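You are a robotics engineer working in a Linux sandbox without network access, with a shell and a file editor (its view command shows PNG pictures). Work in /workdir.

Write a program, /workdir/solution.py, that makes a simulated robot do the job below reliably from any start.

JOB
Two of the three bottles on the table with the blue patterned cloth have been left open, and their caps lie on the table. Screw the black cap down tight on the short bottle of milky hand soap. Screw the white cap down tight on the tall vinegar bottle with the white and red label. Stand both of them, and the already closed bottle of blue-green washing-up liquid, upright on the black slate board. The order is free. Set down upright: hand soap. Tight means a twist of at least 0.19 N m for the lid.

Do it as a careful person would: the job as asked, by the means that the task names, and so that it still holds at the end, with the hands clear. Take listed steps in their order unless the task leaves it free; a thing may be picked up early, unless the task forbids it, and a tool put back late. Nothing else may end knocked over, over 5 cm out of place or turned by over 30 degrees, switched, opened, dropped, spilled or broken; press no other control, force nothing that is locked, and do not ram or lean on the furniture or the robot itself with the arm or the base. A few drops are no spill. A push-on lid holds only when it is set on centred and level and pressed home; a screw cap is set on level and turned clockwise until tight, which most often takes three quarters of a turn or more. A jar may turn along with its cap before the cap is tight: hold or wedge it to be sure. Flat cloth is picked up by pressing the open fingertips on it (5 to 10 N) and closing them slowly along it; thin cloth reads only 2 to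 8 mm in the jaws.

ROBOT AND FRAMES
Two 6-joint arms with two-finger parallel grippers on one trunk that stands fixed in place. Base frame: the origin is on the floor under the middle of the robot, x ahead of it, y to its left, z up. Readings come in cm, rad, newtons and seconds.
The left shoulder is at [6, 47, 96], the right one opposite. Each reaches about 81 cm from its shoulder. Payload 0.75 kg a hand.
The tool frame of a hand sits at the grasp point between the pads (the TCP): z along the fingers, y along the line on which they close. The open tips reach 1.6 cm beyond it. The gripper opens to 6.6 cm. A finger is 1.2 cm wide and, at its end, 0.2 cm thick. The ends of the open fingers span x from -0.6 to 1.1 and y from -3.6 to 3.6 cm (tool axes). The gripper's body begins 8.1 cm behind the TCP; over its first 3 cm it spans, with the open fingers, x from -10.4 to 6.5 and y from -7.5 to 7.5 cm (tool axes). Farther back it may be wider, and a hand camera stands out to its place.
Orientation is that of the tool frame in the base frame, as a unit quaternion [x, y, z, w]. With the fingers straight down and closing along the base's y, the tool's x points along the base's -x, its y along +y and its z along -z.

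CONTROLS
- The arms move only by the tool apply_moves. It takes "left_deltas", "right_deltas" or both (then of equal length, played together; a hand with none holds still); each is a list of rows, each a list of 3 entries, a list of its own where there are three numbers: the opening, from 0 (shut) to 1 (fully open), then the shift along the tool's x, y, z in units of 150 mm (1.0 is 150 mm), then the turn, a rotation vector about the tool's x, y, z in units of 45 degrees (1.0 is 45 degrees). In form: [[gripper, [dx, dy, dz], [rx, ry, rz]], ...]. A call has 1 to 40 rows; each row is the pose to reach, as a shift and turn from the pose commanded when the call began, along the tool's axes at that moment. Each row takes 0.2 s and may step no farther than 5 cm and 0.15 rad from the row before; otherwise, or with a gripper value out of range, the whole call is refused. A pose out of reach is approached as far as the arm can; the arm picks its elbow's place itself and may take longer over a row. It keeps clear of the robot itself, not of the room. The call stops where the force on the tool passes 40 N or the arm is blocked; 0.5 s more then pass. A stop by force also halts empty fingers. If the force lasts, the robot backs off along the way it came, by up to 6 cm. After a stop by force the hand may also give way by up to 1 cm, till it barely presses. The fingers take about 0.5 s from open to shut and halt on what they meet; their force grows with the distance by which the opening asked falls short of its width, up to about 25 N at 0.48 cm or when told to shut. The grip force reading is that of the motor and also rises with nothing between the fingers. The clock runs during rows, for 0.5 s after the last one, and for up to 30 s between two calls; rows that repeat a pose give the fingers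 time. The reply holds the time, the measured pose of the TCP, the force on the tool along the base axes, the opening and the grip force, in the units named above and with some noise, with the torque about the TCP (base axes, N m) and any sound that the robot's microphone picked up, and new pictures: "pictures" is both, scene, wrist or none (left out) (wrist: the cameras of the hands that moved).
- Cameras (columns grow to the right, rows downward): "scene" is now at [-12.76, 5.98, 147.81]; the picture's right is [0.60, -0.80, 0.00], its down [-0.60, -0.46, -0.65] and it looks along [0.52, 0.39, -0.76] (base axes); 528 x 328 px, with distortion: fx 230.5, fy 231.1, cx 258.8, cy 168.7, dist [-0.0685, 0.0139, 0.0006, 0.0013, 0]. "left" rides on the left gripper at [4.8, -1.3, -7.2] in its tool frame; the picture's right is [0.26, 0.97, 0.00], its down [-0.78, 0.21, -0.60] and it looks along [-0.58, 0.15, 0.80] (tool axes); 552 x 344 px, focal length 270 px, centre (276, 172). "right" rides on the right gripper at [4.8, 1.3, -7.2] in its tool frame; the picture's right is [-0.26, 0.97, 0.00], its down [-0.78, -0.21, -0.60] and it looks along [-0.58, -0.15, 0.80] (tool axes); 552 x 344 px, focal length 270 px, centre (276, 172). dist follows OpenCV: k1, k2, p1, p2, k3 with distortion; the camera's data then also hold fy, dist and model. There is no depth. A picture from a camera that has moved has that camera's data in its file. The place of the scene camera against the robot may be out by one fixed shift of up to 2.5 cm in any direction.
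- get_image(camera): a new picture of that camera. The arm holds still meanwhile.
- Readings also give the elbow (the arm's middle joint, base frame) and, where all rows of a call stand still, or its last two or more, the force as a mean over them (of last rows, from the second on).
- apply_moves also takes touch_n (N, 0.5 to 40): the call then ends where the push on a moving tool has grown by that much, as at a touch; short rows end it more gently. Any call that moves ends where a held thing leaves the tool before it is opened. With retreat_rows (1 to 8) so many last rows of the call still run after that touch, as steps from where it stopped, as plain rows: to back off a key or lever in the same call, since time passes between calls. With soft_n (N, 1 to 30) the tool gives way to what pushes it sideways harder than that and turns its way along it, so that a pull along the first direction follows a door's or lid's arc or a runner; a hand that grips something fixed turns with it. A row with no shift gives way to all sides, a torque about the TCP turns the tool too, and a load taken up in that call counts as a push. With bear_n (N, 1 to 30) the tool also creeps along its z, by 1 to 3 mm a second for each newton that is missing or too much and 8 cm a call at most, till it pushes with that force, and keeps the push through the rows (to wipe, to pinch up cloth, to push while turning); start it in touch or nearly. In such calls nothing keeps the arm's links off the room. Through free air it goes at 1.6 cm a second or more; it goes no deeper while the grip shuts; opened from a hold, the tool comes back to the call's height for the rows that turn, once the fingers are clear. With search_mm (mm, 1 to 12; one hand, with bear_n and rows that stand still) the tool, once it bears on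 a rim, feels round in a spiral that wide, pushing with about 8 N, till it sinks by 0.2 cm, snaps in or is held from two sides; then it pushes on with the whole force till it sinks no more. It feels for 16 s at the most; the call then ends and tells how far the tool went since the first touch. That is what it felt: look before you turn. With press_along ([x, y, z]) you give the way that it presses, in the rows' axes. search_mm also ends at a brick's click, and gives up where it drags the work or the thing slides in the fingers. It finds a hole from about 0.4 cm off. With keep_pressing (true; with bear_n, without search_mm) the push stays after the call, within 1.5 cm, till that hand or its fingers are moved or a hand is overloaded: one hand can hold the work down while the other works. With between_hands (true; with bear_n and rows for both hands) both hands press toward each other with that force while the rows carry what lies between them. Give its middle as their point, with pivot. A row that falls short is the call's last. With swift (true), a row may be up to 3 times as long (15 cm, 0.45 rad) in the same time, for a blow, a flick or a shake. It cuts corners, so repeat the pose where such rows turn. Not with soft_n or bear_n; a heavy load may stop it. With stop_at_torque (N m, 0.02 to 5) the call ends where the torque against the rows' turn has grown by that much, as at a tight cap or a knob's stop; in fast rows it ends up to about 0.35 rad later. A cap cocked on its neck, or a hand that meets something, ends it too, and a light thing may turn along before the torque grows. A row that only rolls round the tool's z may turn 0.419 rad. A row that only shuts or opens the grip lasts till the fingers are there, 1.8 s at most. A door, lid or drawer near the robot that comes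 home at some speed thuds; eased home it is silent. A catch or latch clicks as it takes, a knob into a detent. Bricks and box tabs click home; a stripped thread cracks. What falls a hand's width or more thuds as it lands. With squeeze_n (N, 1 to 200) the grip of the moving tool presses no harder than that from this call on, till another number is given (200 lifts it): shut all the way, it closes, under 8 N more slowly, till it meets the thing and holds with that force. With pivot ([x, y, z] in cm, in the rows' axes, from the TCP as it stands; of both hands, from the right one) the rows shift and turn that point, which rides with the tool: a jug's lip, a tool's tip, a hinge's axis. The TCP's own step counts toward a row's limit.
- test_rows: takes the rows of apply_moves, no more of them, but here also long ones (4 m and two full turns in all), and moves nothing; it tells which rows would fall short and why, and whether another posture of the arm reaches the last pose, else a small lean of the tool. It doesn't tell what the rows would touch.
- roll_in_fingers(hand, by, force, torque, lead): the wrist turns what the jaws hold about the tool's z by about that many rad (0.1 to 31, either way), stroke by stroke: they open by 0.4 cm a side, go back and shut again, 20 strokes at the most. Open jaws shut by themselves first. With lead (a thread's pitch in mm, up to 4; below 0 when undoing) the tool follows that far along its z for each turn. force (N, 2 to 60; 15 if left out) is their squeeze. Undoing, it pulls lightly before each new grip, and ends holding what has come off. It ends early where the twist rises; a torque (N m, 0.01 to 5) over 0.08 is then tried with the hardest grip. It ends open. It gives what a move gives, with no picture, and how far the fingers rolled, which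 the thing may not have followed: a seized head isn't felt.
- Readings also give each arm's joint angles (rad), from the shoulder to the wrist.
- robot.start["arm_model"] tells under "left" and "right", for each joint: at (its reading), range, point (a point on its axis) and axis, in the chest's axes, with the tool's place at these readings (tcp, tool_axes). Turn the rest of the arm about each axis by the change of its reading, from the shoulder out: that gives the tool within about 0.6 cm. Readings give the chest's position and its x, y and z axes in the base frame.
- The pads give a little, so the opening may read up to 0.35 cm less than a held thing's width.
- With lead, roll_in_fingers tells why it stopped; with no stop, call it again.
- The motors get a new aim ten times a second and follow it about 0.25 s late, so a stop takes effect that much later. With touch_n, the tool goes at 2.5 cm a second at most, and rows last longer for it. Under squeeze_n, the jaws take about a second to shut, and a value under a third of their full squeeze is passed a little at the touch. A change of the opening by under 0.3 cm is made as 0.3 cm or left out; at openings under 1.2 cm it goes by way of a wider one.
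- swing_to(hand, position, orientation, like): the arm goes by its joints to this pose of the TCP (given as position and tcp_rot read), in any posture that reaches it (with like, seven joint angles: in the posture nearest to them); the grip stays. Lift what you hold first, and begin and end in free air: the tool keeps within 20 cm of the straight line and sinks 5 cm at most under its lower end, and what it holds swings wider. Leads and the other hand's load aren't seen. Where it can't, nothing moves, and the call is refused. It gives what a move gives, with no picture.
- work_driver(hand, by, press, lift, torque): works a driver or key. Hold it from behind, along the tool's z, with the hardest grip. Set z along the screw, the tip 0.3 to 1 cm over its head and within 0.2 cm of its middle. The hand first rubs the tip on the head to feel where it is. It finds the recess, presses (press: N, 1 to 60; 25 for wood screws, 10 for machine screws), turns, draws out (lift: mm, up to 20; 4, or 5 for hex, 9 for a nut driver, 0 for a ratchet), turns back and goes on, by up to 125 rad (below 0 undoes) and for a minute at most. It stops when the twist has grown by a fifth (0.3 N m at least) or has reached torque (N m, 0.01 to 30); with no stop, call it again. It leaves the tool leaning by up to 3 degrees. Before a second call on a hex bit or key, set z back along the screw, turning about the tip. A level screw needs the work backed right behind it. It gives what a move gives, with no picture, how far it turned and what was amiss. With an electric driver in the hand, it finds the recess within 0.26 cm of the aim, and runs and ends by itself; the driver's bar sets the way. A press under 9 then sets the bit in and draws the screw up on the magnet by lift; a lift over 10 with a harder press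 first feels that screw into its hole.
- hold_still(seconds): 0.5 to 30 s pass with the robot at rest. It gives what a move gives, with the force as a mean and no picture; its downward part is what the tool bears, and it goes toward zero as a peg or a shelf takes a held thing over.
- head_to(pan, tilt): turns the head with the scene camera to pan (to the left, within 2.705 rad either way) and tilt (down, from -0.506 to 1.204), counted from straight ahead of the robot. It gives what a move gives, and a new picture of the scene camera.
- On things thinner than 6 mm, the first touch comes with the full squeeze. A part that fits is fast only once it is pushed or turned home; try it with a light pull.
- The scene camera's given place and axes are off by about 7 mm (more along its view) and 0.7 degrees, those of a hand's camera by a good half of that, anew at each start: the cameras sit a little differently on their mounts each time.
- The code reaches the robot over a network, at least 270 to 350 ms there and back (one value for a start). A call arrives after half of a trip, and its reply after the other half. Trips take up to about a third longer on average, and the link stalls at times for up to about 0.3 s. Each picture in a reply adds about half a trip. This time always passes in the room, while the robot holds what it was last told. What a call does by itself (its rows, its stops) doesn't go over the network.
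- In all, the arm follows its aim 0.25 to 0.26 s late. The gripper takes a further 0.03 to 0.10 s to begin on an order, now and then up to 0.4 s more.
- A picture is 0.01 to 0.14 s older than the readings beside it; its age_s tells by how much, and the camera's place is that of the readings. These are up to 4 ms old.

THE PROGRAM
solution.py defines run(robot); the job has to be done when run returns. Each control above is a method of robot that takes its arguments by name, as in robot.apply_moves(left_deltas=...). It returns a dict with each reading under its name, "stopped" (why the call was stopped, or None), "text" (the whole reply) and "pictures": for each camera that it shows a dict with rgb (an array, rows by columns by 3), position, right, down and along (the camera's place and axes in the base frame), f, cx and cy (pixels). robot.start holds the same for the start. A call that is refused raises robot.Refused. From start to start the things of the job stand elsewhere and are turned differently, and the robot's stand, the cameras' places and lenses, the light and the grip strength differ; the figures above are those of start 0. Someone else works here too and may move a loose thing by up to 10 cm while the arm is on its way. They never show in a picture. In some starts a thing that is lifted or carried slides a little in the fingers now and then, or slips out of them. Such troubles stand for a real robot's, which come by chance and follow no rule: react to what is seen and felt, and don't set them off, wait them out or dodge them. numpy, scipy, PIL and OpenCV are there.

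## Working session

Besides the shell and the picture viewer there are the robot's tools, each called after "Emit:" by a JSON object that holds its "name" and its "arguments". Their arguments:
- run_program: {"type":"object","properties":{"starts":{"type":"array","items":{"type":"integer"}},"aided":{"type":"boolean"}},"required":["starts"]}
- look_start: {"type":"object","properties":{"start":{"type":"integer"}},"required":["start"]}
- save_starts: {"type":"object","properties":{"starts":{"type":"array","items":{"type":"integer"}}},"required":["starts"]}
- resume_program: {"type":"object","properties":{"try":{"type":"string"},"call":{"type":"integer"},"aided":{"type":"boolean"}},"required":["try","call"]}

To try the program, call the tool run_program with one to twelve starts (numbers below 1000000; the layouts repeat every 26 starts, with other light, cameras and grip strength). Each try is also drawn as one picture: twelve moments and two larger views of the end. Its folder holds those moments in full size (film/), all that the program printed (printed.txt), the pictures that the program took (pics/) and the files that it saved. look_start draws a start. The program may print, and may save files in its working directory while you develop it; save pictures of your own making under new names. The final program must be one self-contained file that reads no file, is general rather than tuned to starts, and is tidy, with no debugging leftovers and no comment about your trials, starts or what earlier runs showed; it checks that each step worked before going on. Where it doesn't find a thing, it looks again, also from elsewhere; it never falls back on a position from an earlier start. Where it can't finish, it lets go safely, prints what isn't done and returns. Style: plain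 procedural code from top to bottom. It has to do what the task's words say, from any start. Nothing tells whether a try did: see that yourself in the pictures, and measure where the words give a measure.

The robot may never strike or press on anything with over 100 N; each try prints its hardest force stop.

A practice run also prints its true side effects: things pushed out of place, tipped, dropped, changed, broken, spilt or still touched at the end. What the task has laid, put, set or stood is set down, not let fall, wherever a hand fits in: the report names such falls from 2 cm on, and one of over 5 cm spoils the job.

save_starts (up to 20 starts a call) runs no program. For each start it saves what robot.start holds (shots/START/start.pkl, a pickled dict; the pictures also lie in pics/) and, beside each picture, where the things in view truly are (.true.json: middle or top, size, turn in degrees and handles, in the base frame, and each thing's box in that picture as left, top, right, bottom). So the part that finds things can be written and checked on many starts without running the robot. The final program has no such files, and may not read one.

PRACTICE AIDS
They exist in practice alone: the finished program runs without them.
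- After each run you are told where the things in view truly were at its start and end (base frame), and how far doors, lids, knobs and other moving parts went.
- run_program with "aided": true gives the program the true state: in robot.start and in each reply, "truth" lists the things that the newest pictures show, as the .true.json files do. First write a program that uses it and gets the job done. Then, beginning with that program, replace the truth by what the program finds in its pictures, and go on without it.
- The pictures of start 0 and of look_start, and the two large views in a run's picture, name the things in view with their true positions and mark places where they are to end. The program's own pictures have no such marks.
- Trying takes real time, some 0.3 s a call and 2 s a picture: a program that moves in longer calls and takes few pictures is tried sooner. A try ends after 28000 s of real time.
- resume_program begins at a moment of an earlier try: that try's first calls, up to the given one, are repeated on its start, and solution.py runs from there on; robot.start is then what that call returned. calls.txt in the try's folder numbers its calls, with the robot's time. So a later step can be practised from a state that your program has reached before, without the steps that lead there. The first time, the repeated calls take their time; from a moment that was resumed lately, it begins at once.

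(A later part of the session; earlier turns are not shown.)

View /workdir/runs/025_start1/film.png

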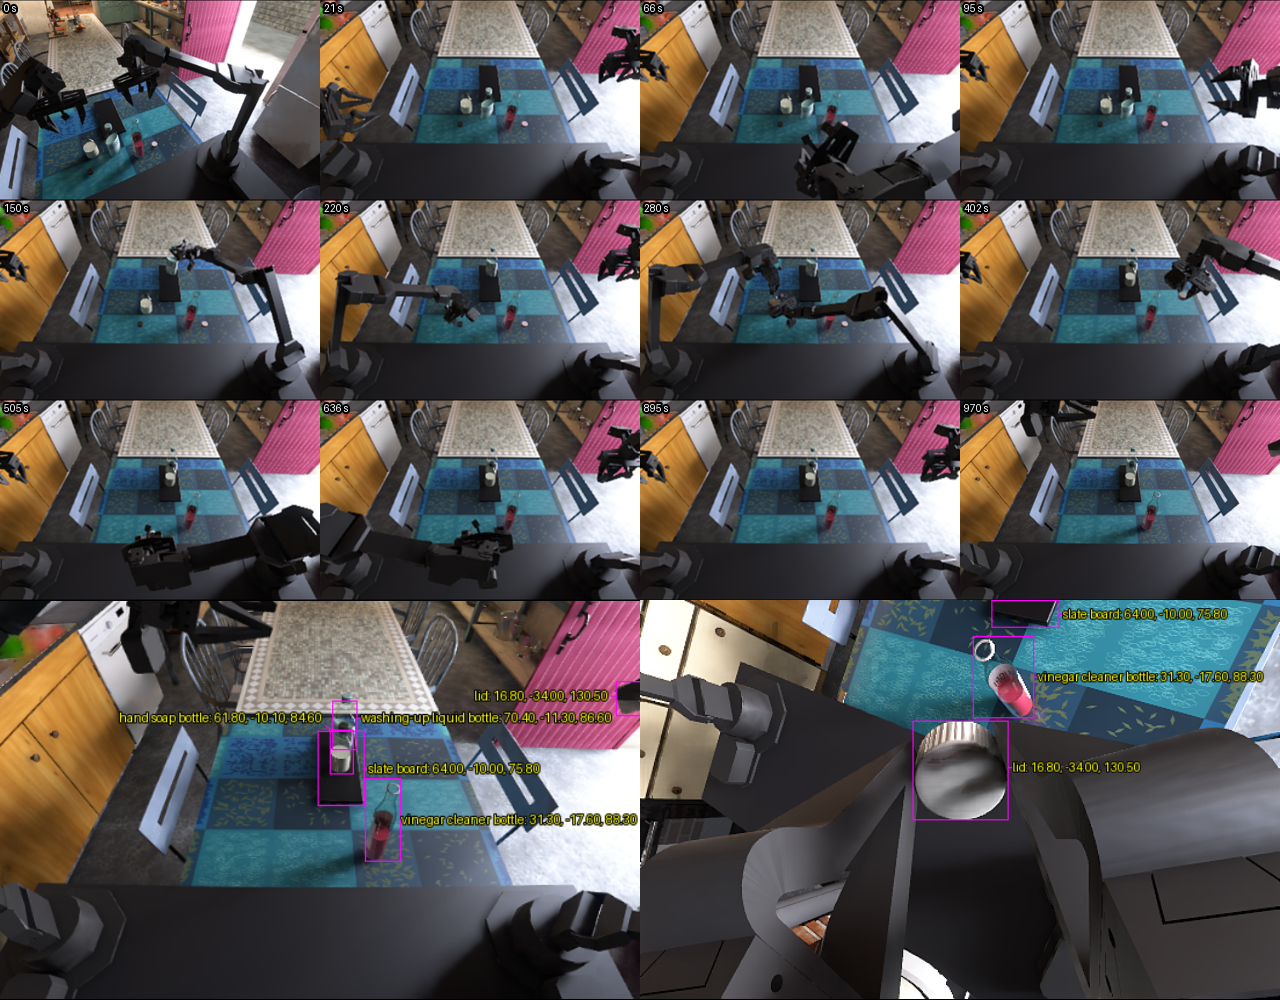

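```bash
cd /workdir/runs; cat 025_start2/printed.txt | cut -c1-200 | head -75; echo ------; cat 025_start4/printed.txt | cut -c1-200 | head -85
```

```text
[32 97s] calibrated True 9.00 75.15 [339, 751, 545, 522, 676, 640, 947, 753, 506, 872, 667, 685, 384] 
[32 97s] slate [63.5  9.5] -0.50 0.69 
[32 97s] found washing-up liquid [42.92  5.83 75.15] 0.58  true [42.8, 6.1, 84.8] tilt 0 yaw -108.0
[32 97s] found hand soap [42.22 23.73 75.15] 0.58  true [42.0, 24.0, 82.8] tilt 0 yaw 0.0
[32 97s] found vinegar [42.13 -4.4  75.15] 0.36  true [42.0, -4.0, 88.3] tilt 0 yaw 0.0
[32 97s] found black cap [32.19 26.73 75.15] 0.66 
[32 97s] found white cap [32.03 -7.2  75.15] 0.79 
== checkpoint 32 located
[32 97s] move washing-up liquid left 0.30 [42.92  5.83 -0.52] [68.42 10.33 -0.17] 59.02  true [42.8, 6.1, 84.8] tilt 0 yaw -108.0
[34 125s] confirm washing-up liquid [ 0.19 -0.93  0.  ] 0.88  true [42.8, 6.1, 84.8] tilt 0 yaw -108.0
[40 134s] gripped washing-up liquid 2.28 [ 0.14  0.   17.22]  true [42.6, 5.8, 84.9] tilt 2 yaw -108.0
[44 142s] carry washing-up liquid 2.28 [-0.04  0.32  1.04]  true [52.9, 9.4, 89.7] tilt 3 yaw -91.0
[45 144s] carry washing-up liquid 2.28 [ 0.15 -0.22 -0.03]  true [63.4, 10.6, 88.7] tilt 2 yaw -89.0
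[46 146s] carry washing-up liquid 2.28 [-0.01  0.04 -0.21]  true [67.8, 11.2, 88.5] tilt 2 yaw -89.0
[49 150s]   descended [ 0.11 -0.16  0.14] 
[50 152s] down washing-up liquid [ 0.2  -0.24  0.21] 2.28  true [68.0, 10.9, 86.7] tilt 3 yaw -90.0
[53 157s] stands washing-up liquid [-1.23  0.97  0.  ] 0.26  true [68.5, 11.2, 86.6] tilt 0 yaw -90.0
== checkpoint 53 step
[54 164s] work cost hand soap inf 8.27  true [42.0, 24.0, 82.8] tilt 0 yaw 0.0
[54 164s] move hand soap left 0.30 [42.22 23.73 -1.92] [28.72 16.23 -1.92] 8.27  true [42.0, 24.0, 82.8] tilt 0 yaw 0.0
[56 174s] confirm hand soap [0.07 0.1  0.  ] 0.75  true [42.0, 24.0, 82.8] tilt 0 yaw 0.0
[61 182s] gripped hand soap 2.22 [-0.11  0.07 14.43]  true [42.0, 24.0, 82.8] tilt 0 yaw 0.0
[64 188s] carry hand soap 2.16 [ 0.29 -0.08  0.16]  true [31.8, 17.9, 85.0] tilt 1 yaw 4.0
[65 190s] carry hand soap 2.16 [-0.08  0.1  -0.12]  true [28.4, 16.5, 84.7] tilt 1 yaw 4.0
[68 193s]   descended [ 0.03 -0.09  0.19] 
[69 196s] down hand soap [ 0.14 -0.27  0.19] 2.16  true [28.5, 16.1, 82.9] tilt 2 yaw 5.0
[72 201s] stands hand soap [-0.37  0.29  0.  ] 0.52  true [28.3, 16.2, 82.8] tilt 0 yaw 5.0
== checkpoint 72 step
[73 206s] work cost hand soap 3.23 None  true [28.3, 16.2, 82.8] tilt 0 yaw 5.0
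[73 206s] cap hand soap left  true [28.3, 16.2, 82.8] tilt 0 yaw 5.0
[75 211s] confirm black cap [0.1 0.1 0. ] 1.00 
[77 214s]   descended [-0.    0.06  0.05] 
[81 220s]   descended [-0.25  0.15 -0.14] 
[82 221s] gripped black cap 2.80 [-0.17  0.02  1.73] 
[86 233s] confirm hand soap [-0.08 -0.25  0.  ] 0.99  true [28.3, 16.2, 82.8] tilt 0 yaw 5.0
[93 244s] gripped hand soap 6.24 [ 0.13 -0.22  7.78]  true [28.4, 16.3, 82.8] tilt 0 yaw 5.0
== checkpoint 93 held
[95 247s] held cap [ 0.17  0.07  0.17 -0.01] 0.65 
[95 247s] ring hand soap [ 0.17  0.23 -0.13  0.  ] 0.68  true [28.4, 16.3, 82.8] tilt 0 yaw 5.0
[99 253s]   descended [-0.07 -0.01  0.01] 
[100 256s] set hand soap [ 0.12 -0.04  0.61] lid [28.4, 16.4, 90.9] t9 y7.0  true [28.4, 16.3, 82.8] tilt 0 yaw 5.0
[103 260s] cap on neck hand soap [ 0.11 -0.07  0.1   0.  ] 0.64 lid [28.4, 16.4, 90.6] t0 y7.0  true [28.4, 16.3, 82.8] tilt 0 yaw 5.0
[107 266s]   descended [ 0.05 -0.02  0.1 ] 
[108 268s] regripped hand soap 2.80  true [28.4, 16.3, 82.8] tilt 0 yaw 5.0
   [109] stopped: stopped in row 34 (left hand): the torque grew by the amount asked; the commanded pose is now the measured one
[112 279s] tighten [0.31 0.37 0.51] 2.84 
[112 279s] turned hand soap 4.77 True [ 0.06  0.08 16.27] lid [28.4, 16.4, 90.3] t0 y97.0  true [28.4, 16.4, 82.8] tilt 0 yaw 5.0
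[117 287s] stands hand soap [-1.8 -1.8 -0. ] 0.00  true [28.3, 16.3, 82.8] tilt 0 yaw 6.0
== checkpoint 118 step
[119 299s] move hand soap left 0.65 [28.7  16.16 -0.17] [60.2  10.16 -0.17] 31.37  true [28.3, 16.3, 82.8] tilt 0 yaw 6.0
[121 310s] confirm hand soap [-0.45  0.15  0.  ] 0.64  true [28.3, 16.3, 82.8] tilt 0 yaw 6.0
[127 319s] gripped hand soap 2.78 [-0.03 -0.08 15.31]  true [28.3, 16.3, 82.8] tilt 0 yaw 6.0
[130 324s] carry hand soap 2.78 [-0.12 -0.03 -0.09]  true [39.2, 16.2, 86.1] tilt 1 yaw 6.0
[131 327s] carry hand soap 2.78 [-0.2  -0.05 -0.16]  true [49.6, 11.8, 86.7] tilt 1 yaw 6.0
[132 330s] carry hand soap 2.78 [ 0.05 -0.1  -0.21]  true [60.3, 10.3, 86.6] tilt 1 yaw 6.0
[135 334s]   descended [0.03 0.   0.  ] 
[136 336s] down hand soap [ 0.08 -0.01  0.  ] 2.78  true [60.4, 10.4, 84.6] tilt 1 yaw 6.0
[139 341s] stands hand soap [-0.12  0.    0.  ] 0.65  true [60.4, 10.3, 84.6] tilt 0 yaw 6.0
== checkpoint 139 step
[140 348s] work cost vinegar inf 11.46  true [42.0, -4.0, 88.3] tilt 0 yaw 0.0
[140 348s] move vinegar right 0.30 [42.13 -4.4  -0.17] [ 36.13 -16.4   -0.17] 11.46  true [42.0, -4.0, 88.3] tilt 0 yaw 0.0
[142 359s] confirm vinegar [-0.88  0.3   0.  ] 0.33  true [42.0, -4.0, 88.3] tilt 0 yaw 0.0
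[147 367s] gripped vinegar 2.36 [ 0.08  0.24 22.83]  true [42.0, -3.9, 88.3] tilt 0 yaw 0.0
[151 374s] carry vinegar 2.32 [0.32 0.07 0.78]  true [38.8, -14.7, 91.3] tilt 1 yaw 3.0
[152 376s] carry vinegar 2.32 [-0.09  0.01  0.06]  true [36.9, -16.4, 90.5] tilt 1 yaw 3.0
[155 380s]   descended [-0.03 -0.05 -0.15] 
[156 382s] down vinegar [0.01 0.12 0.04] 2.32  true [36.9, -16.4, 88.3] tilt 1 yaw 4.0
[159 387s] stands vinegar [ 0.42 -0.51  0.  ] 0.48  true [37.0, -16.6, 88.3] tilt 0 yaw 4.0
== checkpoint 159 step
[160 394s] work cost vinegar 7.23 None  true [37.0, -16.6, 88.3] tilt 0 yaw 4.0
[160 394s] cap vinegar right  true [37.0, -16.6, 88.3] tilt 0 yaw 4.0
[162 401s] confirm white cap [-0.1 -0.1  0. ] 0.43 
[164 404s]   descended [-0.05 -0.01 -0.  ] 
[168 410s]   descended [-0.01  0.11 -0.02] 
[169 412s] gripped white cap 2.86 [-0.03  0.06  1.8 ] 
------
[35 104s] calibrated True 6.00 75.13 [374, 737, 582, 427, 866, 684, 798, 623, 525, 528, 873, 866, 872, 737] 
[35 104s] slate [57.  5.] -0.50 0.81 
[35 104s] found washing-up liquid [27.17 -3.77 75.13] 0.52  true [27.8, -3.7, 84.8] tilt 0 yaw -110.0
[35 104s] found hand soap [36.43 18.91 75.13] 0.61  true [37.0, 19.0, 82.8] tilt 0 yaw 0.0
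[35 104s] found vinegar [36.28 -9.17 75.13] 0.39  true [37.0, -9.0, 88.3] tilt 0 yaw 0.0
[35 104s] found black cap [26.4  21.91 75.13] 0.71 
[35 104s] found white cap [ 26.23 -12.01  75.13] 0.60 
== checkpoint 35 located
[35 104s] move washing-up liquid left 0.30 [27.17 -3.77 -1.57] [64.67  5.23 -1.05] 26.58  true [27.8, -3.7, 84.8] tilt 0 yaw -110.0
[37 132s] confirm washing-up liquid [-0.08  0.3   0.  ] 0.76  true [27.8, -3.7, 84.8] tilt 0 yaw -110.0
[42 140s] gripped washing-up liquid 1.52 [ 0.01  0.09 16.85]  true [27.9, -3.7, 84.8] tilt 1 yaw -108.0
[46 148s] carry washing-up liquid 1.50 [ 0.07 -0.09 -0.03]  true [38.3, 0.6, 89.1] tilt 0 yaw -131.0
[47 150s] carry washing-up liquid 1.50 [-0.02  0.05 -0.23]  true [48.8, 3.1, 88.9] tilt 0 yaw -106.0
[48 153s] carry washing-up liquid 1.50 [-0.19  0.01  1.06]  true [59.5, 6.4, 90.2] tilt 1 yaw -80.0
[49 155s] carry washing-up liquid 1.50 [ 0.06  0.15 -0.43]  true [65.7, 5.3, 88.7] tilt 1 yaw -73.0
[52 159s]   descended [-0.03  0.02  0.22] 
[53 161s] down washing-up liquid [ 0.07 -0.08 -0.39] 1.48  true [65.7, 5.0, 86.6] tilt 0 yaw -71.0
[56 167s] stands washing-up liquid [-0.12  0.58  0.  ] 0.23  true [65.7, 5.0, 86.6] tilt 0 yaw -71.0
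== checkpoint 56 step
[57 173s] work cost hand soap inf 20.02  true [37.0, 19.0, 82.8] tilt 0 yaw 0.0
[57 173s] move hand soap left 0.30 [36.43 18.91 -2.09] [33.43 11.41 -2.09] 20.02  true [37.0, 19.0, 82.8] tilt 0 yaw 0.0
[59 182s] confirm hand soap [-0.03  0.12  0.  ] 0.94  true [37.0, 19.0, 82.8] tilt 0 yaw 0.0
[64 190s] gripped hand soap 2.20 [-0.02  0.09 14.23]  true [37.0, 19.0, 82.8] tilt 0 yaw 0.0
[67 196s] carry hand soap 2.20 [0.07 0.05 0.03]  true [34.1, 11.4, 86.4] tilt 0 yaw 0.0
[70 200s]   descended [ 0.02 -0.09  0.04] 
[71 203s] down hand soap [ 0.04 -0.23 -0.04] 2.20  true [34.0, 11.1, 82.8] tilt 0 yaw 0.0
[74 209s] stands hand soap [-0.07 -0.02  0.  ] 0.94  true [34.0, 11.1, 82.8] tilt 0 yaw 0.0
== checkpoint 74 step
[75 214s] work cost hand soap 17.62 18.62  true [34.0, 11.1, 82.8] tilt 0 yaw 0.0
[75 214s] cap hand soap left  true [34.0, 11.1, 82.8] tilt 0 yaw 0.0
[77 222s] confirm black cap [-0.18  0.05  0.  ] 1.00 
[79 226s]   descended [-0.07 -0.   -0.11] 
[83 231s]   descended [-0.08  0.08 -0.1 ] 
[84 233s] gripped black cap 2.80 [-0.11  0.1   1.7 ] 
[89 258s] confirm hand soap [0.21 0.03 0.  ] 0.70  true [34.0, 11.1, 82.8] tilt 0 yaw 0.0
[93 265s] gripped hand soap 6.18 [-0.21 -0.3   7.38]  true [34.0, 11.1, 82.8] tilt 0 yaw 0.0
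== checkpoint 93 held
[95 268s] held cap [-0.1  -0.02  0.1   0.01] 0.63 
[95 268s] ring hand soap [-0.23 -0.17 -0.02  0.  ] 0.49  true [34.0, 11.2, 82.8] tilt 0 yaw 0.0
[99 274s]   descended [ 0.06  0.03 -0.01] 
[100 277s] set hand soap [ 0.18 -0.17  0.85] lid [34.2, 11.2, 90.7] t8 y111.0  true [34.2, 11.2, 82.8] tilt 1 yaw 0.0
[103 282s] cap on neck hand soap [0.17 0.03 0.04 0.  ] 0.71 lid [34.2, 11.2, 90.6] t0 y111.0  true [34.1, 11.2, 82.8] tilt 0 yaw 0.0
[107 288s]   descended [-0.08  0.02 -0.09] 
[108 289s] regripped hand soap 2.80  true [34.1, 11.2, 82.8] tilt 0 yaw 0.0
   [109] stopped: stopped in row 34 (left hand): the torque grew by the amount asked; the commanded pose is now the measured one
[113 304s] tighten [0.38 0.41 0.4  0.6 ] 2.80 
[113 304s] turned hand soap 4.91 True [-0.14 -0.13 16.12] lid [34.0, 11.0, 90.3] t1 y-168.0  true [33.9, 10.9, 82.8] tilt 1 yaw -8.0
[118 312s] stands hand soap [-1.8 -1.8  0. ] 0.00  true [33.8, 10.8, 82.8] tilt 0 yaw -8.0
== checkpoint 120 step
[121 335s] move hand soap left 0.65 [33.55 11.06 -0.17] [54.55  5.06 -0.17] 8.63  true [33.8, 10.8, 82.8] tilt 0 yaw -8.0
[123 346s] confirm hand soap [-0.6 -0.4  0. ] 0.62  true [33.8, 10.8, 82.8] tilt 0 yaw -8.0
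[129 356s] gripped hand soap 2.78 [-0.09 -0.01 15.37]  true [33.9, 10.7, 82.8] tilt 0 yaw -8.0
[132 362s] carry hand soap 2.78 [-0.06 -0.06  0.15]  true [45.0, 11.1, 87.0] tilt 0 yaw -8.0
[133 364s] carry hand soap 2.78 [-0.04 -0.12 -0.19]  true [55.5, 5.1, 86.7] tilt 0 yaw -8.0
[136 369s]   descended [0.07 0.03 0.06] 
[137 371s] down hand soap [ 0.17 -0.07 -0.06] 2.78  true [55.8, 5.3, 84.6] tilt 1 yaw -8.0
[140 376s] stands hand soap [-0.02  0.28  0.  ] 0.79  true [55.8, 5.4, 84.6] tilt 0 yaw -8.0
== checkpoint 140 step
[141 383s] work cost vinegar inf 12.89  true [37.0, -9.0, 88.3] tilt 0 yaw 0.0
[141 383s] move vinegar left 0.30 [36.28 -9.17 -1.57] [ 34.78 -13.67  -1.57] 12.89  true [37.0, -9.0, 88.3] tilt 0 yaw 0.0
[143 394s] confirm vinegar [-0.05  0.3   0.  ] 0.57  true [37.0, -9.0, 88.3] tilt 0 yaw 0.0
[147 400s] gripped vinegar 2.28 [ 0.01  0.15 22.93]  true [37.0, -9.0, 88.3] tilt 0 yaw 0.0
[151 407s] carry vinegar 2.28 [-0.16  0.18  1.12]  true [35.6, -14.0, 91.5] tilt 2 yaw 0.0
[154 411s]   descended [-0.05 -0.09 -0.08] 
[155 414s] down vinegar [ 0.06 -0.21  0.27] 2.16  true [35.6, -14.2, 88.4] tilt 2 yaw 0.0
[158 419s] stands vinegar [-0.02 -0.62  0.  ] 0.50  true [35.7, -14.6, 88.3] tilt 0 yaw 0.0
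== checkpoint 158 step
[159 425s] work cost vinegar 9.36 None  true [35.7, -14.6, 88.3] tilt 0 yaw 0.0
[159 425s] cap vinegar right  true [35.7, -14.6, 88.3] tilt 0 yaw 0.0
[161 433s] confirm white cap [0.23 0.04 0.  ] 1.00 
[163 436s]   descended [0.19 0.14 0.03] 
[167 441s]   descended [-0.1  -0.16 -0.14] 
[168 443s] gripped white cap 2.84 [-0.01 -0.02  1.71] 
[172 456s] confirm vinegar [-1.8 -1.8  0. ] 0.00  true [35.7, -14.6, 88.3] tilt 0 yaw 0.0
Looking again: the vinegar is not where it was.
[172 456s] trouble washi [65.7, 5.0, 86.6] t0; slate [58.5, 4.8, 75.8] t0; hand  [55.8, 5.4, 84.6] t0; vineg [35.7, -14.6, 88.3] t0; lid [34.1, -15.6, 106.2] t1; lid [55.8, 5.4, 92.0] t0; lid [65.7, 5
[210 588s] slate [57.  5.] 1.00 0.46 
[210 588s] found washing-up liquid [ 55.32 -14.07  75.13] 0.20  true [65.7, 5.0, 86.6] tilt 0 yaw -71.0
[210 588s] found hand soap [55.01  5.14 76.93] 0.45  true [55.8, 5.4, 84.6] tilt 0 yaw -8.0
[210 588s] found vinegar [ 34.87 -14.82  75.13] 0.42  true [35.7, -14.6, 88.3] tilt 0 yaw 0.0
[214 601s]   descended [-0.02  0.06 -0.02] 
== checkpoint 217 located
[218 612s] move washing-up liquid right 0.65 [ 55.32 -14.07   1.4 ] [46.32  3.93  1.4 ] 331.02  true [65.7, 5.0, 86.6] tilt 0 yaw -71.0
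[220 620s] confirm washing-up liquid [ 2.17 -1.8   0.  ] 0.12  true [65.7, 5.0, 86.6] tilt 0 yaw -71.0
Looking again: the washing-up liquid is not where it was.
```

```bash
cd /workdir/dev; cat offl.py sv.py t_ring.py; ls -la ../runs/025_start0 | head -20; du -sh ../runs; df -h /workdir
```

```text
import sys,pickle,time,os,json,glob
PARTS=['p0_head','p1_kin','p2_motion','p3_vision','p4_detect','p5_plan','p6_act']
src=''.join(open(f'/workdir/dev/{p}.py').read() for p in PARTS if os.path.exists(f'/workdir/dev/{p}.py'))
exec(compile(src,'parts','exec'))
np.set_printoptions(precision=2,suppress=True,linewidth=200)
def load(run): return pickle.load(open(f'/workdir/runs/{run}/log.pkl','rb'))
def begin(L):
    state.clear(); things.clear(); state.update(reply=L[0][1],table=TABLE)
    for h in HANDS: set_up_arm(h,L[0][1])
def views_of(L,cams=HANDS):
    V=[]
    for n,(c,r,a) in enumerate(L):
        if 'left_position' in r: state['reply']=r
        if n==0: continue
        for cam in r.get('pictures',{}):
            if cam in cams: V.append(new_view(r,cam)); V[-1]['call']=n; V[-1]['truth']=r.get('truth'); V[-1]['gap']=state['reply'].get(cam+'_finger_gap')
    return V
def note(*a): print(*a)
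def loadv(run):
    V,st,ar=pickle.load(open(f'/workdir/runs/{run}/views.pkl','rb')); state.clear(); state.update(st); arms.update(ar); return V
def gam(v,g=0.75): return (255*(v['rgb'][:,:,::-1]/255.)**g).astype(np.uint8)
def sheet(ims,cols,sc=1.0):
    ims=[cv2.resize(i,None,fx=sc,fy=sc,interpolation=cv2.INTER_AREA if sc<1 else cv2.INTER_CUBIC) for i in ims]
    while len(ims)%cols: ims.append(ims[0]*0)
    cv2.imwrite('/workdir/pics/t.png',np.vstack([np.hstack(ims[i:i+cols]) for i in range(0,len(ims),cols)]))
from offl import *
# sv.py run cols scale [first last | list]
V=loadv(sys.argv[1]); print(len(V),[(i,v['call'],v['camera'][0],v['by']) for i,v in enumerate(V)] if not sys.argv[4:] else '')
idx=eval('np.r_['+sys.argv[4]+']') if sys.argv[4:] else range(len(V)); ims=[]
for i in idx:
    v=V[i]; im=gam(v); cv2.putText(im,'%d c%d %s %s'%(i,v['call'],v['camera'][0],v['by']),(5,18),0,0.65,(0,255,255),2); ims.append(im)
sheet(ims,int(sys.argv[2]),float(sys.argv[3]))
from offl import *
run=sys.argv[1]; V=loadv(run); idx=eval('np.r_['+sys.argv[2]+']'); name=sys.argv[3]
RING={'hand soap':14.1,'vinegar':25.0}
a=np.linspace(0,2*np.pi,40); C=np.c_[np.cos(a),np.sin(a),0*a]
ims=[];S=4
for i in idx:
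    v=V[i]; v.pop('log',None); tcp,ax=v['pose']; foot=v['things'][name]
    x0,y0=200,0
    im=cv2.resize(gam(v,0.6)[y0:y0+200,x0:x0+160],None,fx=S,fy=S,interpolation=cv2.INTER_CUBIC)
    def dr(P,c):
        for p in (project(v,P)-[x0,y0]+0.5)*S-0.5: cv2.circle(im,tuple(int(round(k)) for k in p),1,c,-1)
    def dre(c,axis,edges,col):
        ac=np.cross(axis,v['t']-c); ac/=np.linalg.norm(ac); ne=np.cross(ac,axis)
        for r,h,f,l in edges:
            an=np.radians(np.r_[f+4:l:8]); an=np.r_[an,-an][:,None]
            dr(c+h*axis+r*(np.cos(an)*ne+np.sin(an)*ac),col)
    fr=ax@turn(0,np.pi); t=time.time()
    b,s=fit_edges(v,tcp+1.85*ax[:,2],fr,CAP_EDGES,[0.6,0.3,0.5,0.25])
    cb=tcp+1.85*ax[:,2]+fr@b[:3]; axis=fr@turn(1,b[3])[:,2]
    dre(cb,axis,CAP_EDGES,(0,255,0))
    hull=cv2.convexHull(project(v,np.vstack([cb+1.6*C@fr.T,cb+1.6*axis+1.6*C@fr.T])).astype(np.int32))
    cv2.fillConvexPoly(v['mask'],hull,0); v.pop('log')
    b2,s2=fit_edges(v,foot+RING[name]*UP,np.eye(3),RING_EDGES,[1.0,1.0,0.4,1e-3])
    rc=foot+RING[name]*UP+b2[:3]; dre(rc,UP,RING_EDGES,(0,0,255))
    print(i,v['call'],'cap',b,'%.2f'%s,'ring',b2[:3],'%.2f'%s2,'cap-ring',cb-rc,'tool',(cb-rc)@ax,'%.2fs'%(time.time()-t))
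    ims.append(im)
sheet(ims,4,0.7)
total 58608
drwxr-xr-x  4 agent agent     4096 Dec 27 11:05 .
drwxr-xr-x 33 agent agent     4096 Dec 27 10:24 ..
-rw-r--r--  1 agent agent     5589 Jan  1  1970 calls.txt
-rw-r--r--  1 agent agent     7206 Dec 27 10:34 ckpt_118.pkl
-rw-r--r--  1 agent agent     7084 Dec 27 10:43 ckpt_156.pkl
-rw-r--r--  1 agent agent     7081 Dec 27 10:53 ckpt_195.pkl
-rw-r--r--  1 agent agent     7080 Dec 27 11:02 ckpt_232.pkl
-rw-r--r--  1 agent agent     7240 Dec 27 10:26 ckpt_33.pkl
-rw-r--r--  1 agent agent   577504 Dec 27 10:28 ckpt_53.pkl
-rw-r--r--  1 agent agent   577629 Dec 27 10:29 ckpt_73.pkl
-rw-r--r--  1 agent agent     7386 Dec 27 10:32 ckpt_91.pkl
drwxr-xr-x  2 agent agent     4096 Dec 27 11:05 film
-rw-r--r--  1 agent agent  1771307 Jan  1  1970 film.png
-rw-r--r--  1 agent agent  2876117 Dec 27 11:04 log.pkl
drwxr-xr-x  2 agent agent     4096 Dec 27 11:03 pics
-rw-r--r--  1 agent agent     7332 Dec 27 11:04 printed.txt
-rw-r--r--  1 agent agent    64204 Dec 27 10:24 solution.py
-rw-r--r--  1 agent agent 54052148 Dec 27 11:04 views.pkl
916M	../runs
Filesystem      Size  Used Avail Use% Mounted on
/dev/vda        252G  2.5G   79G   3% /
```

```bash
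cd /workdir/dev; python3 sv.py 025_start0 4 0.6 13:37
```

```text
71 
```

View /workdir/pics/t.png

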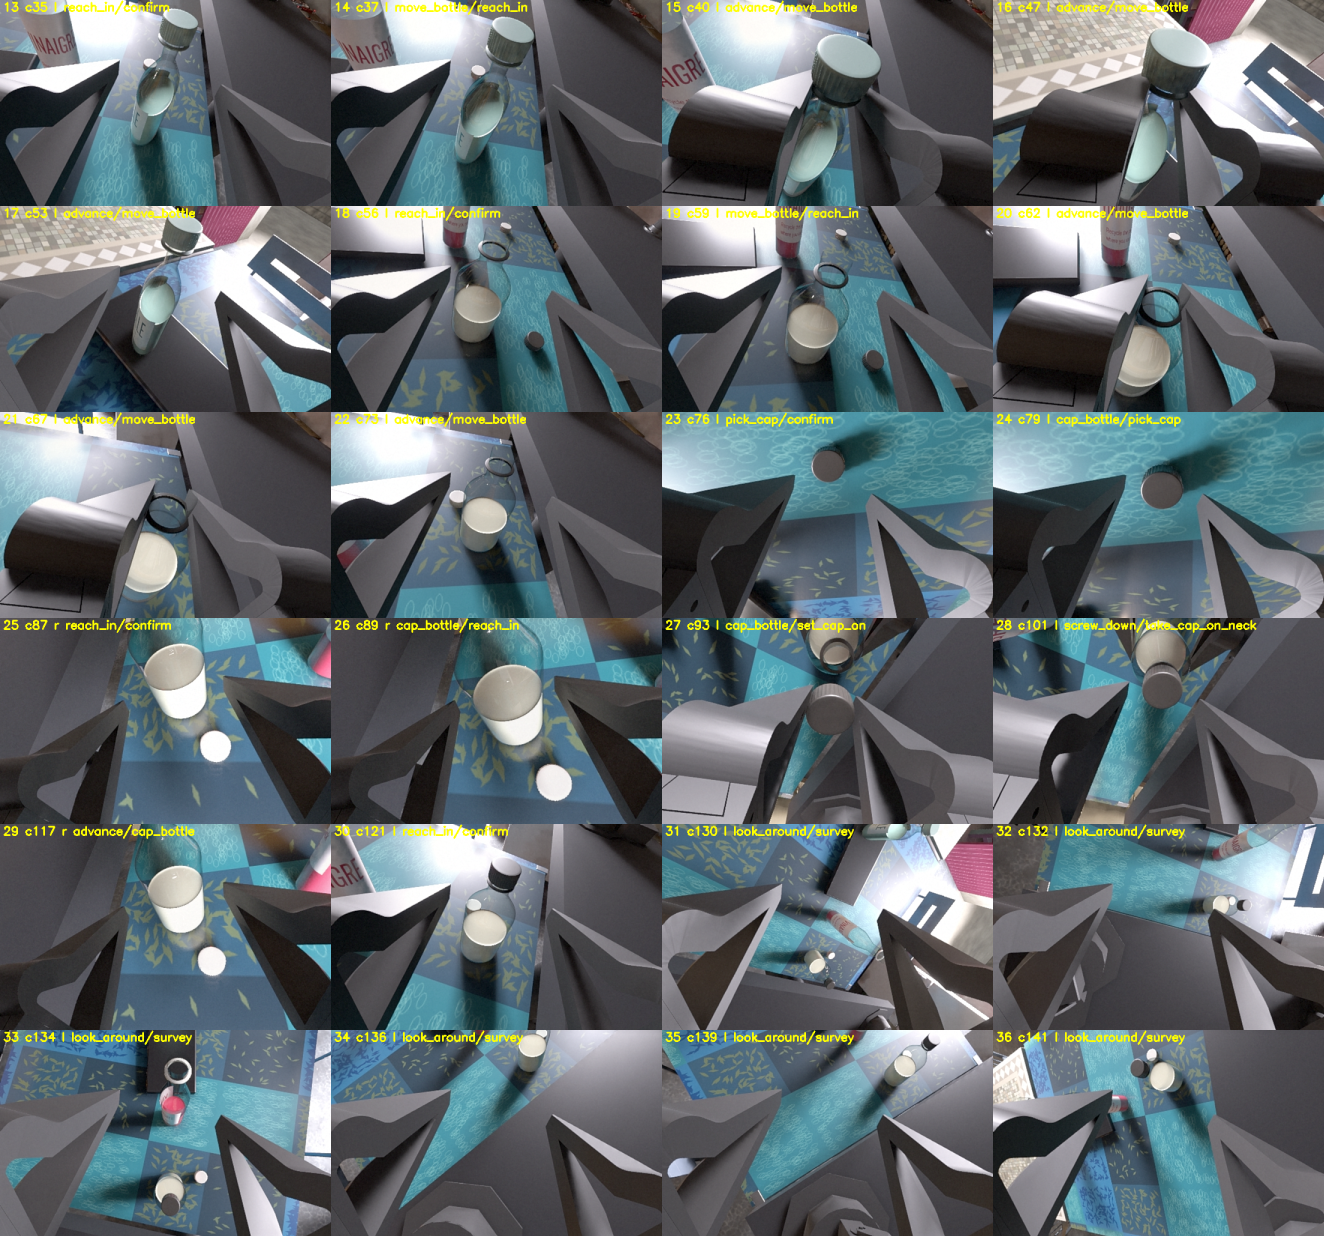

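```bash
cd /workdir/dev; python3 sv.py 025_start2 4 0.6 | cut -c1-3000; python3 sv.py 025_start2 4 0.6 13:17,17,30:43,56:58
```

```text
90 [(0, 5, 'l', 'look_around/survey'), (1, 7, 'l', 'look_around/survey'), (2, 9, 'l', 'look_around/survey'), (3, 11, 'l', 'look_around/survey'), (4, 14, 'l', 'look_around/survey'), (5, 16, 'l', 'look_around/survey'), (6, 18, 'l', 'look_around/survey'), (7, 21, 'r', 'look_around/survey'), (8, 23, 'r', 'look_around/survey'), (9, 25, 'r', 'look_around/survey'), (10, 27, 'r', 'look_around/survey'), (11, 29, 'r', 'look_around/survey'), (12, 31, 'r', 'look_around/survey'), (13, 34, 'l', 'reach_in/confirm'), (14, 37, 'l', 'move_bottle/reach_in'), (15, 41, 'l', 'advance/move_bottle'), (16, 47, 'l', 'advance/move_bottle'), (17, 53, 'l', 'advance/move_bottle'), (18, 56, 'l', 'reach_in/confirm'), (19, 59, 'l', 'move_bottle/reach_in'), (20, 62, 'l', 'advance/move_bottle'), (21, 66, 'l', 'advance/move_bottle'), (22, 72, 'l', 'advance/move_bottle'), (23, 75, 'l', 'pick_cap/confirm'), (24, 78, 'l', 'cap_bottle/pick_cap'), (25, 86, 'r', 'reach_in/confirm'), (26, 90, 'r', 'cap_bottle/reach_in'), (27, 95, 'l', 'cap_bottle/set_cap_on'), (28, 103, 'l', 'screw_down/take_cap_on_neck'), (29, 117, 'r', 'advance/cap_bottle'), (30, 121, 'l', 'reach_in/confirm'), (31, 124, 'l', 'move_bottle/reach_in'), (32, 128, 'l', 'advance/move_bottle'), (33, 133, 'l', 'advance/move_bottle'), (34, 139, 'l', 'advance/move_bottle'), (35, 142, 'r', 'reach_in/confirm'), (36, 145, 'r', 'move_bottle/reach_in'), (37, 148, 'r', 'advance/move_bottle'), (38, 153, 'r', 'advance/move_bottle'), (39, 159, 'r', 'advance/move_bottle'), (40, 162, 'r', 'pick_cap/confirm'), (41, 165, 'r', 'cap_bottle/pick_cap'), (42, 173, 'l', 'reach_in/confirm'), (43, 181, 'l', 'look_around/survey'), (44, 183,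 'l', 'look_around/survey'), (45, 185, 'l', 'look_around/survey'), (46, 187, 'l', 'look_around/survey'), (47, 190, 'l', 'look_around/survey'), (48, 192, 'l', 'look_around/survey'), (49, 194, 'l', 'look_around/survey'), (50, 197, 'r', 'look_around/survey'), (51, 199, 'r', 'look_around/survey'), (52, 201, 'r', 'look_around/survey'), (53, 203, 'r', 'look_around/survey'), (54, 206, 'r', 'look_around/survey'), (55, 208, 'r', 'look_around/survey'), (56, 210, 'r', 'look_around/survey'), (57, 221, 'r', 'reach_in/confirm'), (58, 230, 'l', 'look_around/survey'), (59, 232, 'l', 'look_around/survey'), (60, 234, 'l', 'look_around/survey'), (61, 236, 'l', 'look_around/survey'), (62, 239, 'l', 'look_around/survey'), (63, 241, 'l', 'look_around/survey'), (64, 243, 'l', 'look_around/survey'), (65, 246, 'r', 'look_around/survey'), (66, 248, 'r', 'look_around/survey'), (67, 250, 'r', 'look_around/survey'), (68, 252, 'r', 'look_around/survey'), (69, 254, 'r', 'look_around/survey'), (70, 256, 'r', 'look_around/survey'), (71, 258, 'r', 'look_around/survey'), (72, 261, 'r', 'pick_cap/confirm'), (73, 264, 'r', 'cap_bottle/pick_cap'), (74, 272, 'l', 'reach_in/confirm'), (75, 280, 'l', 'look_around/survey'), (76, 282, 'l', 'look_around/survey'), (77, 284, 'l', 'look_around/survey'), (78, 286, 'l', 'look_around/survey'), (79, 288, 'l', 'look_
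90 
```

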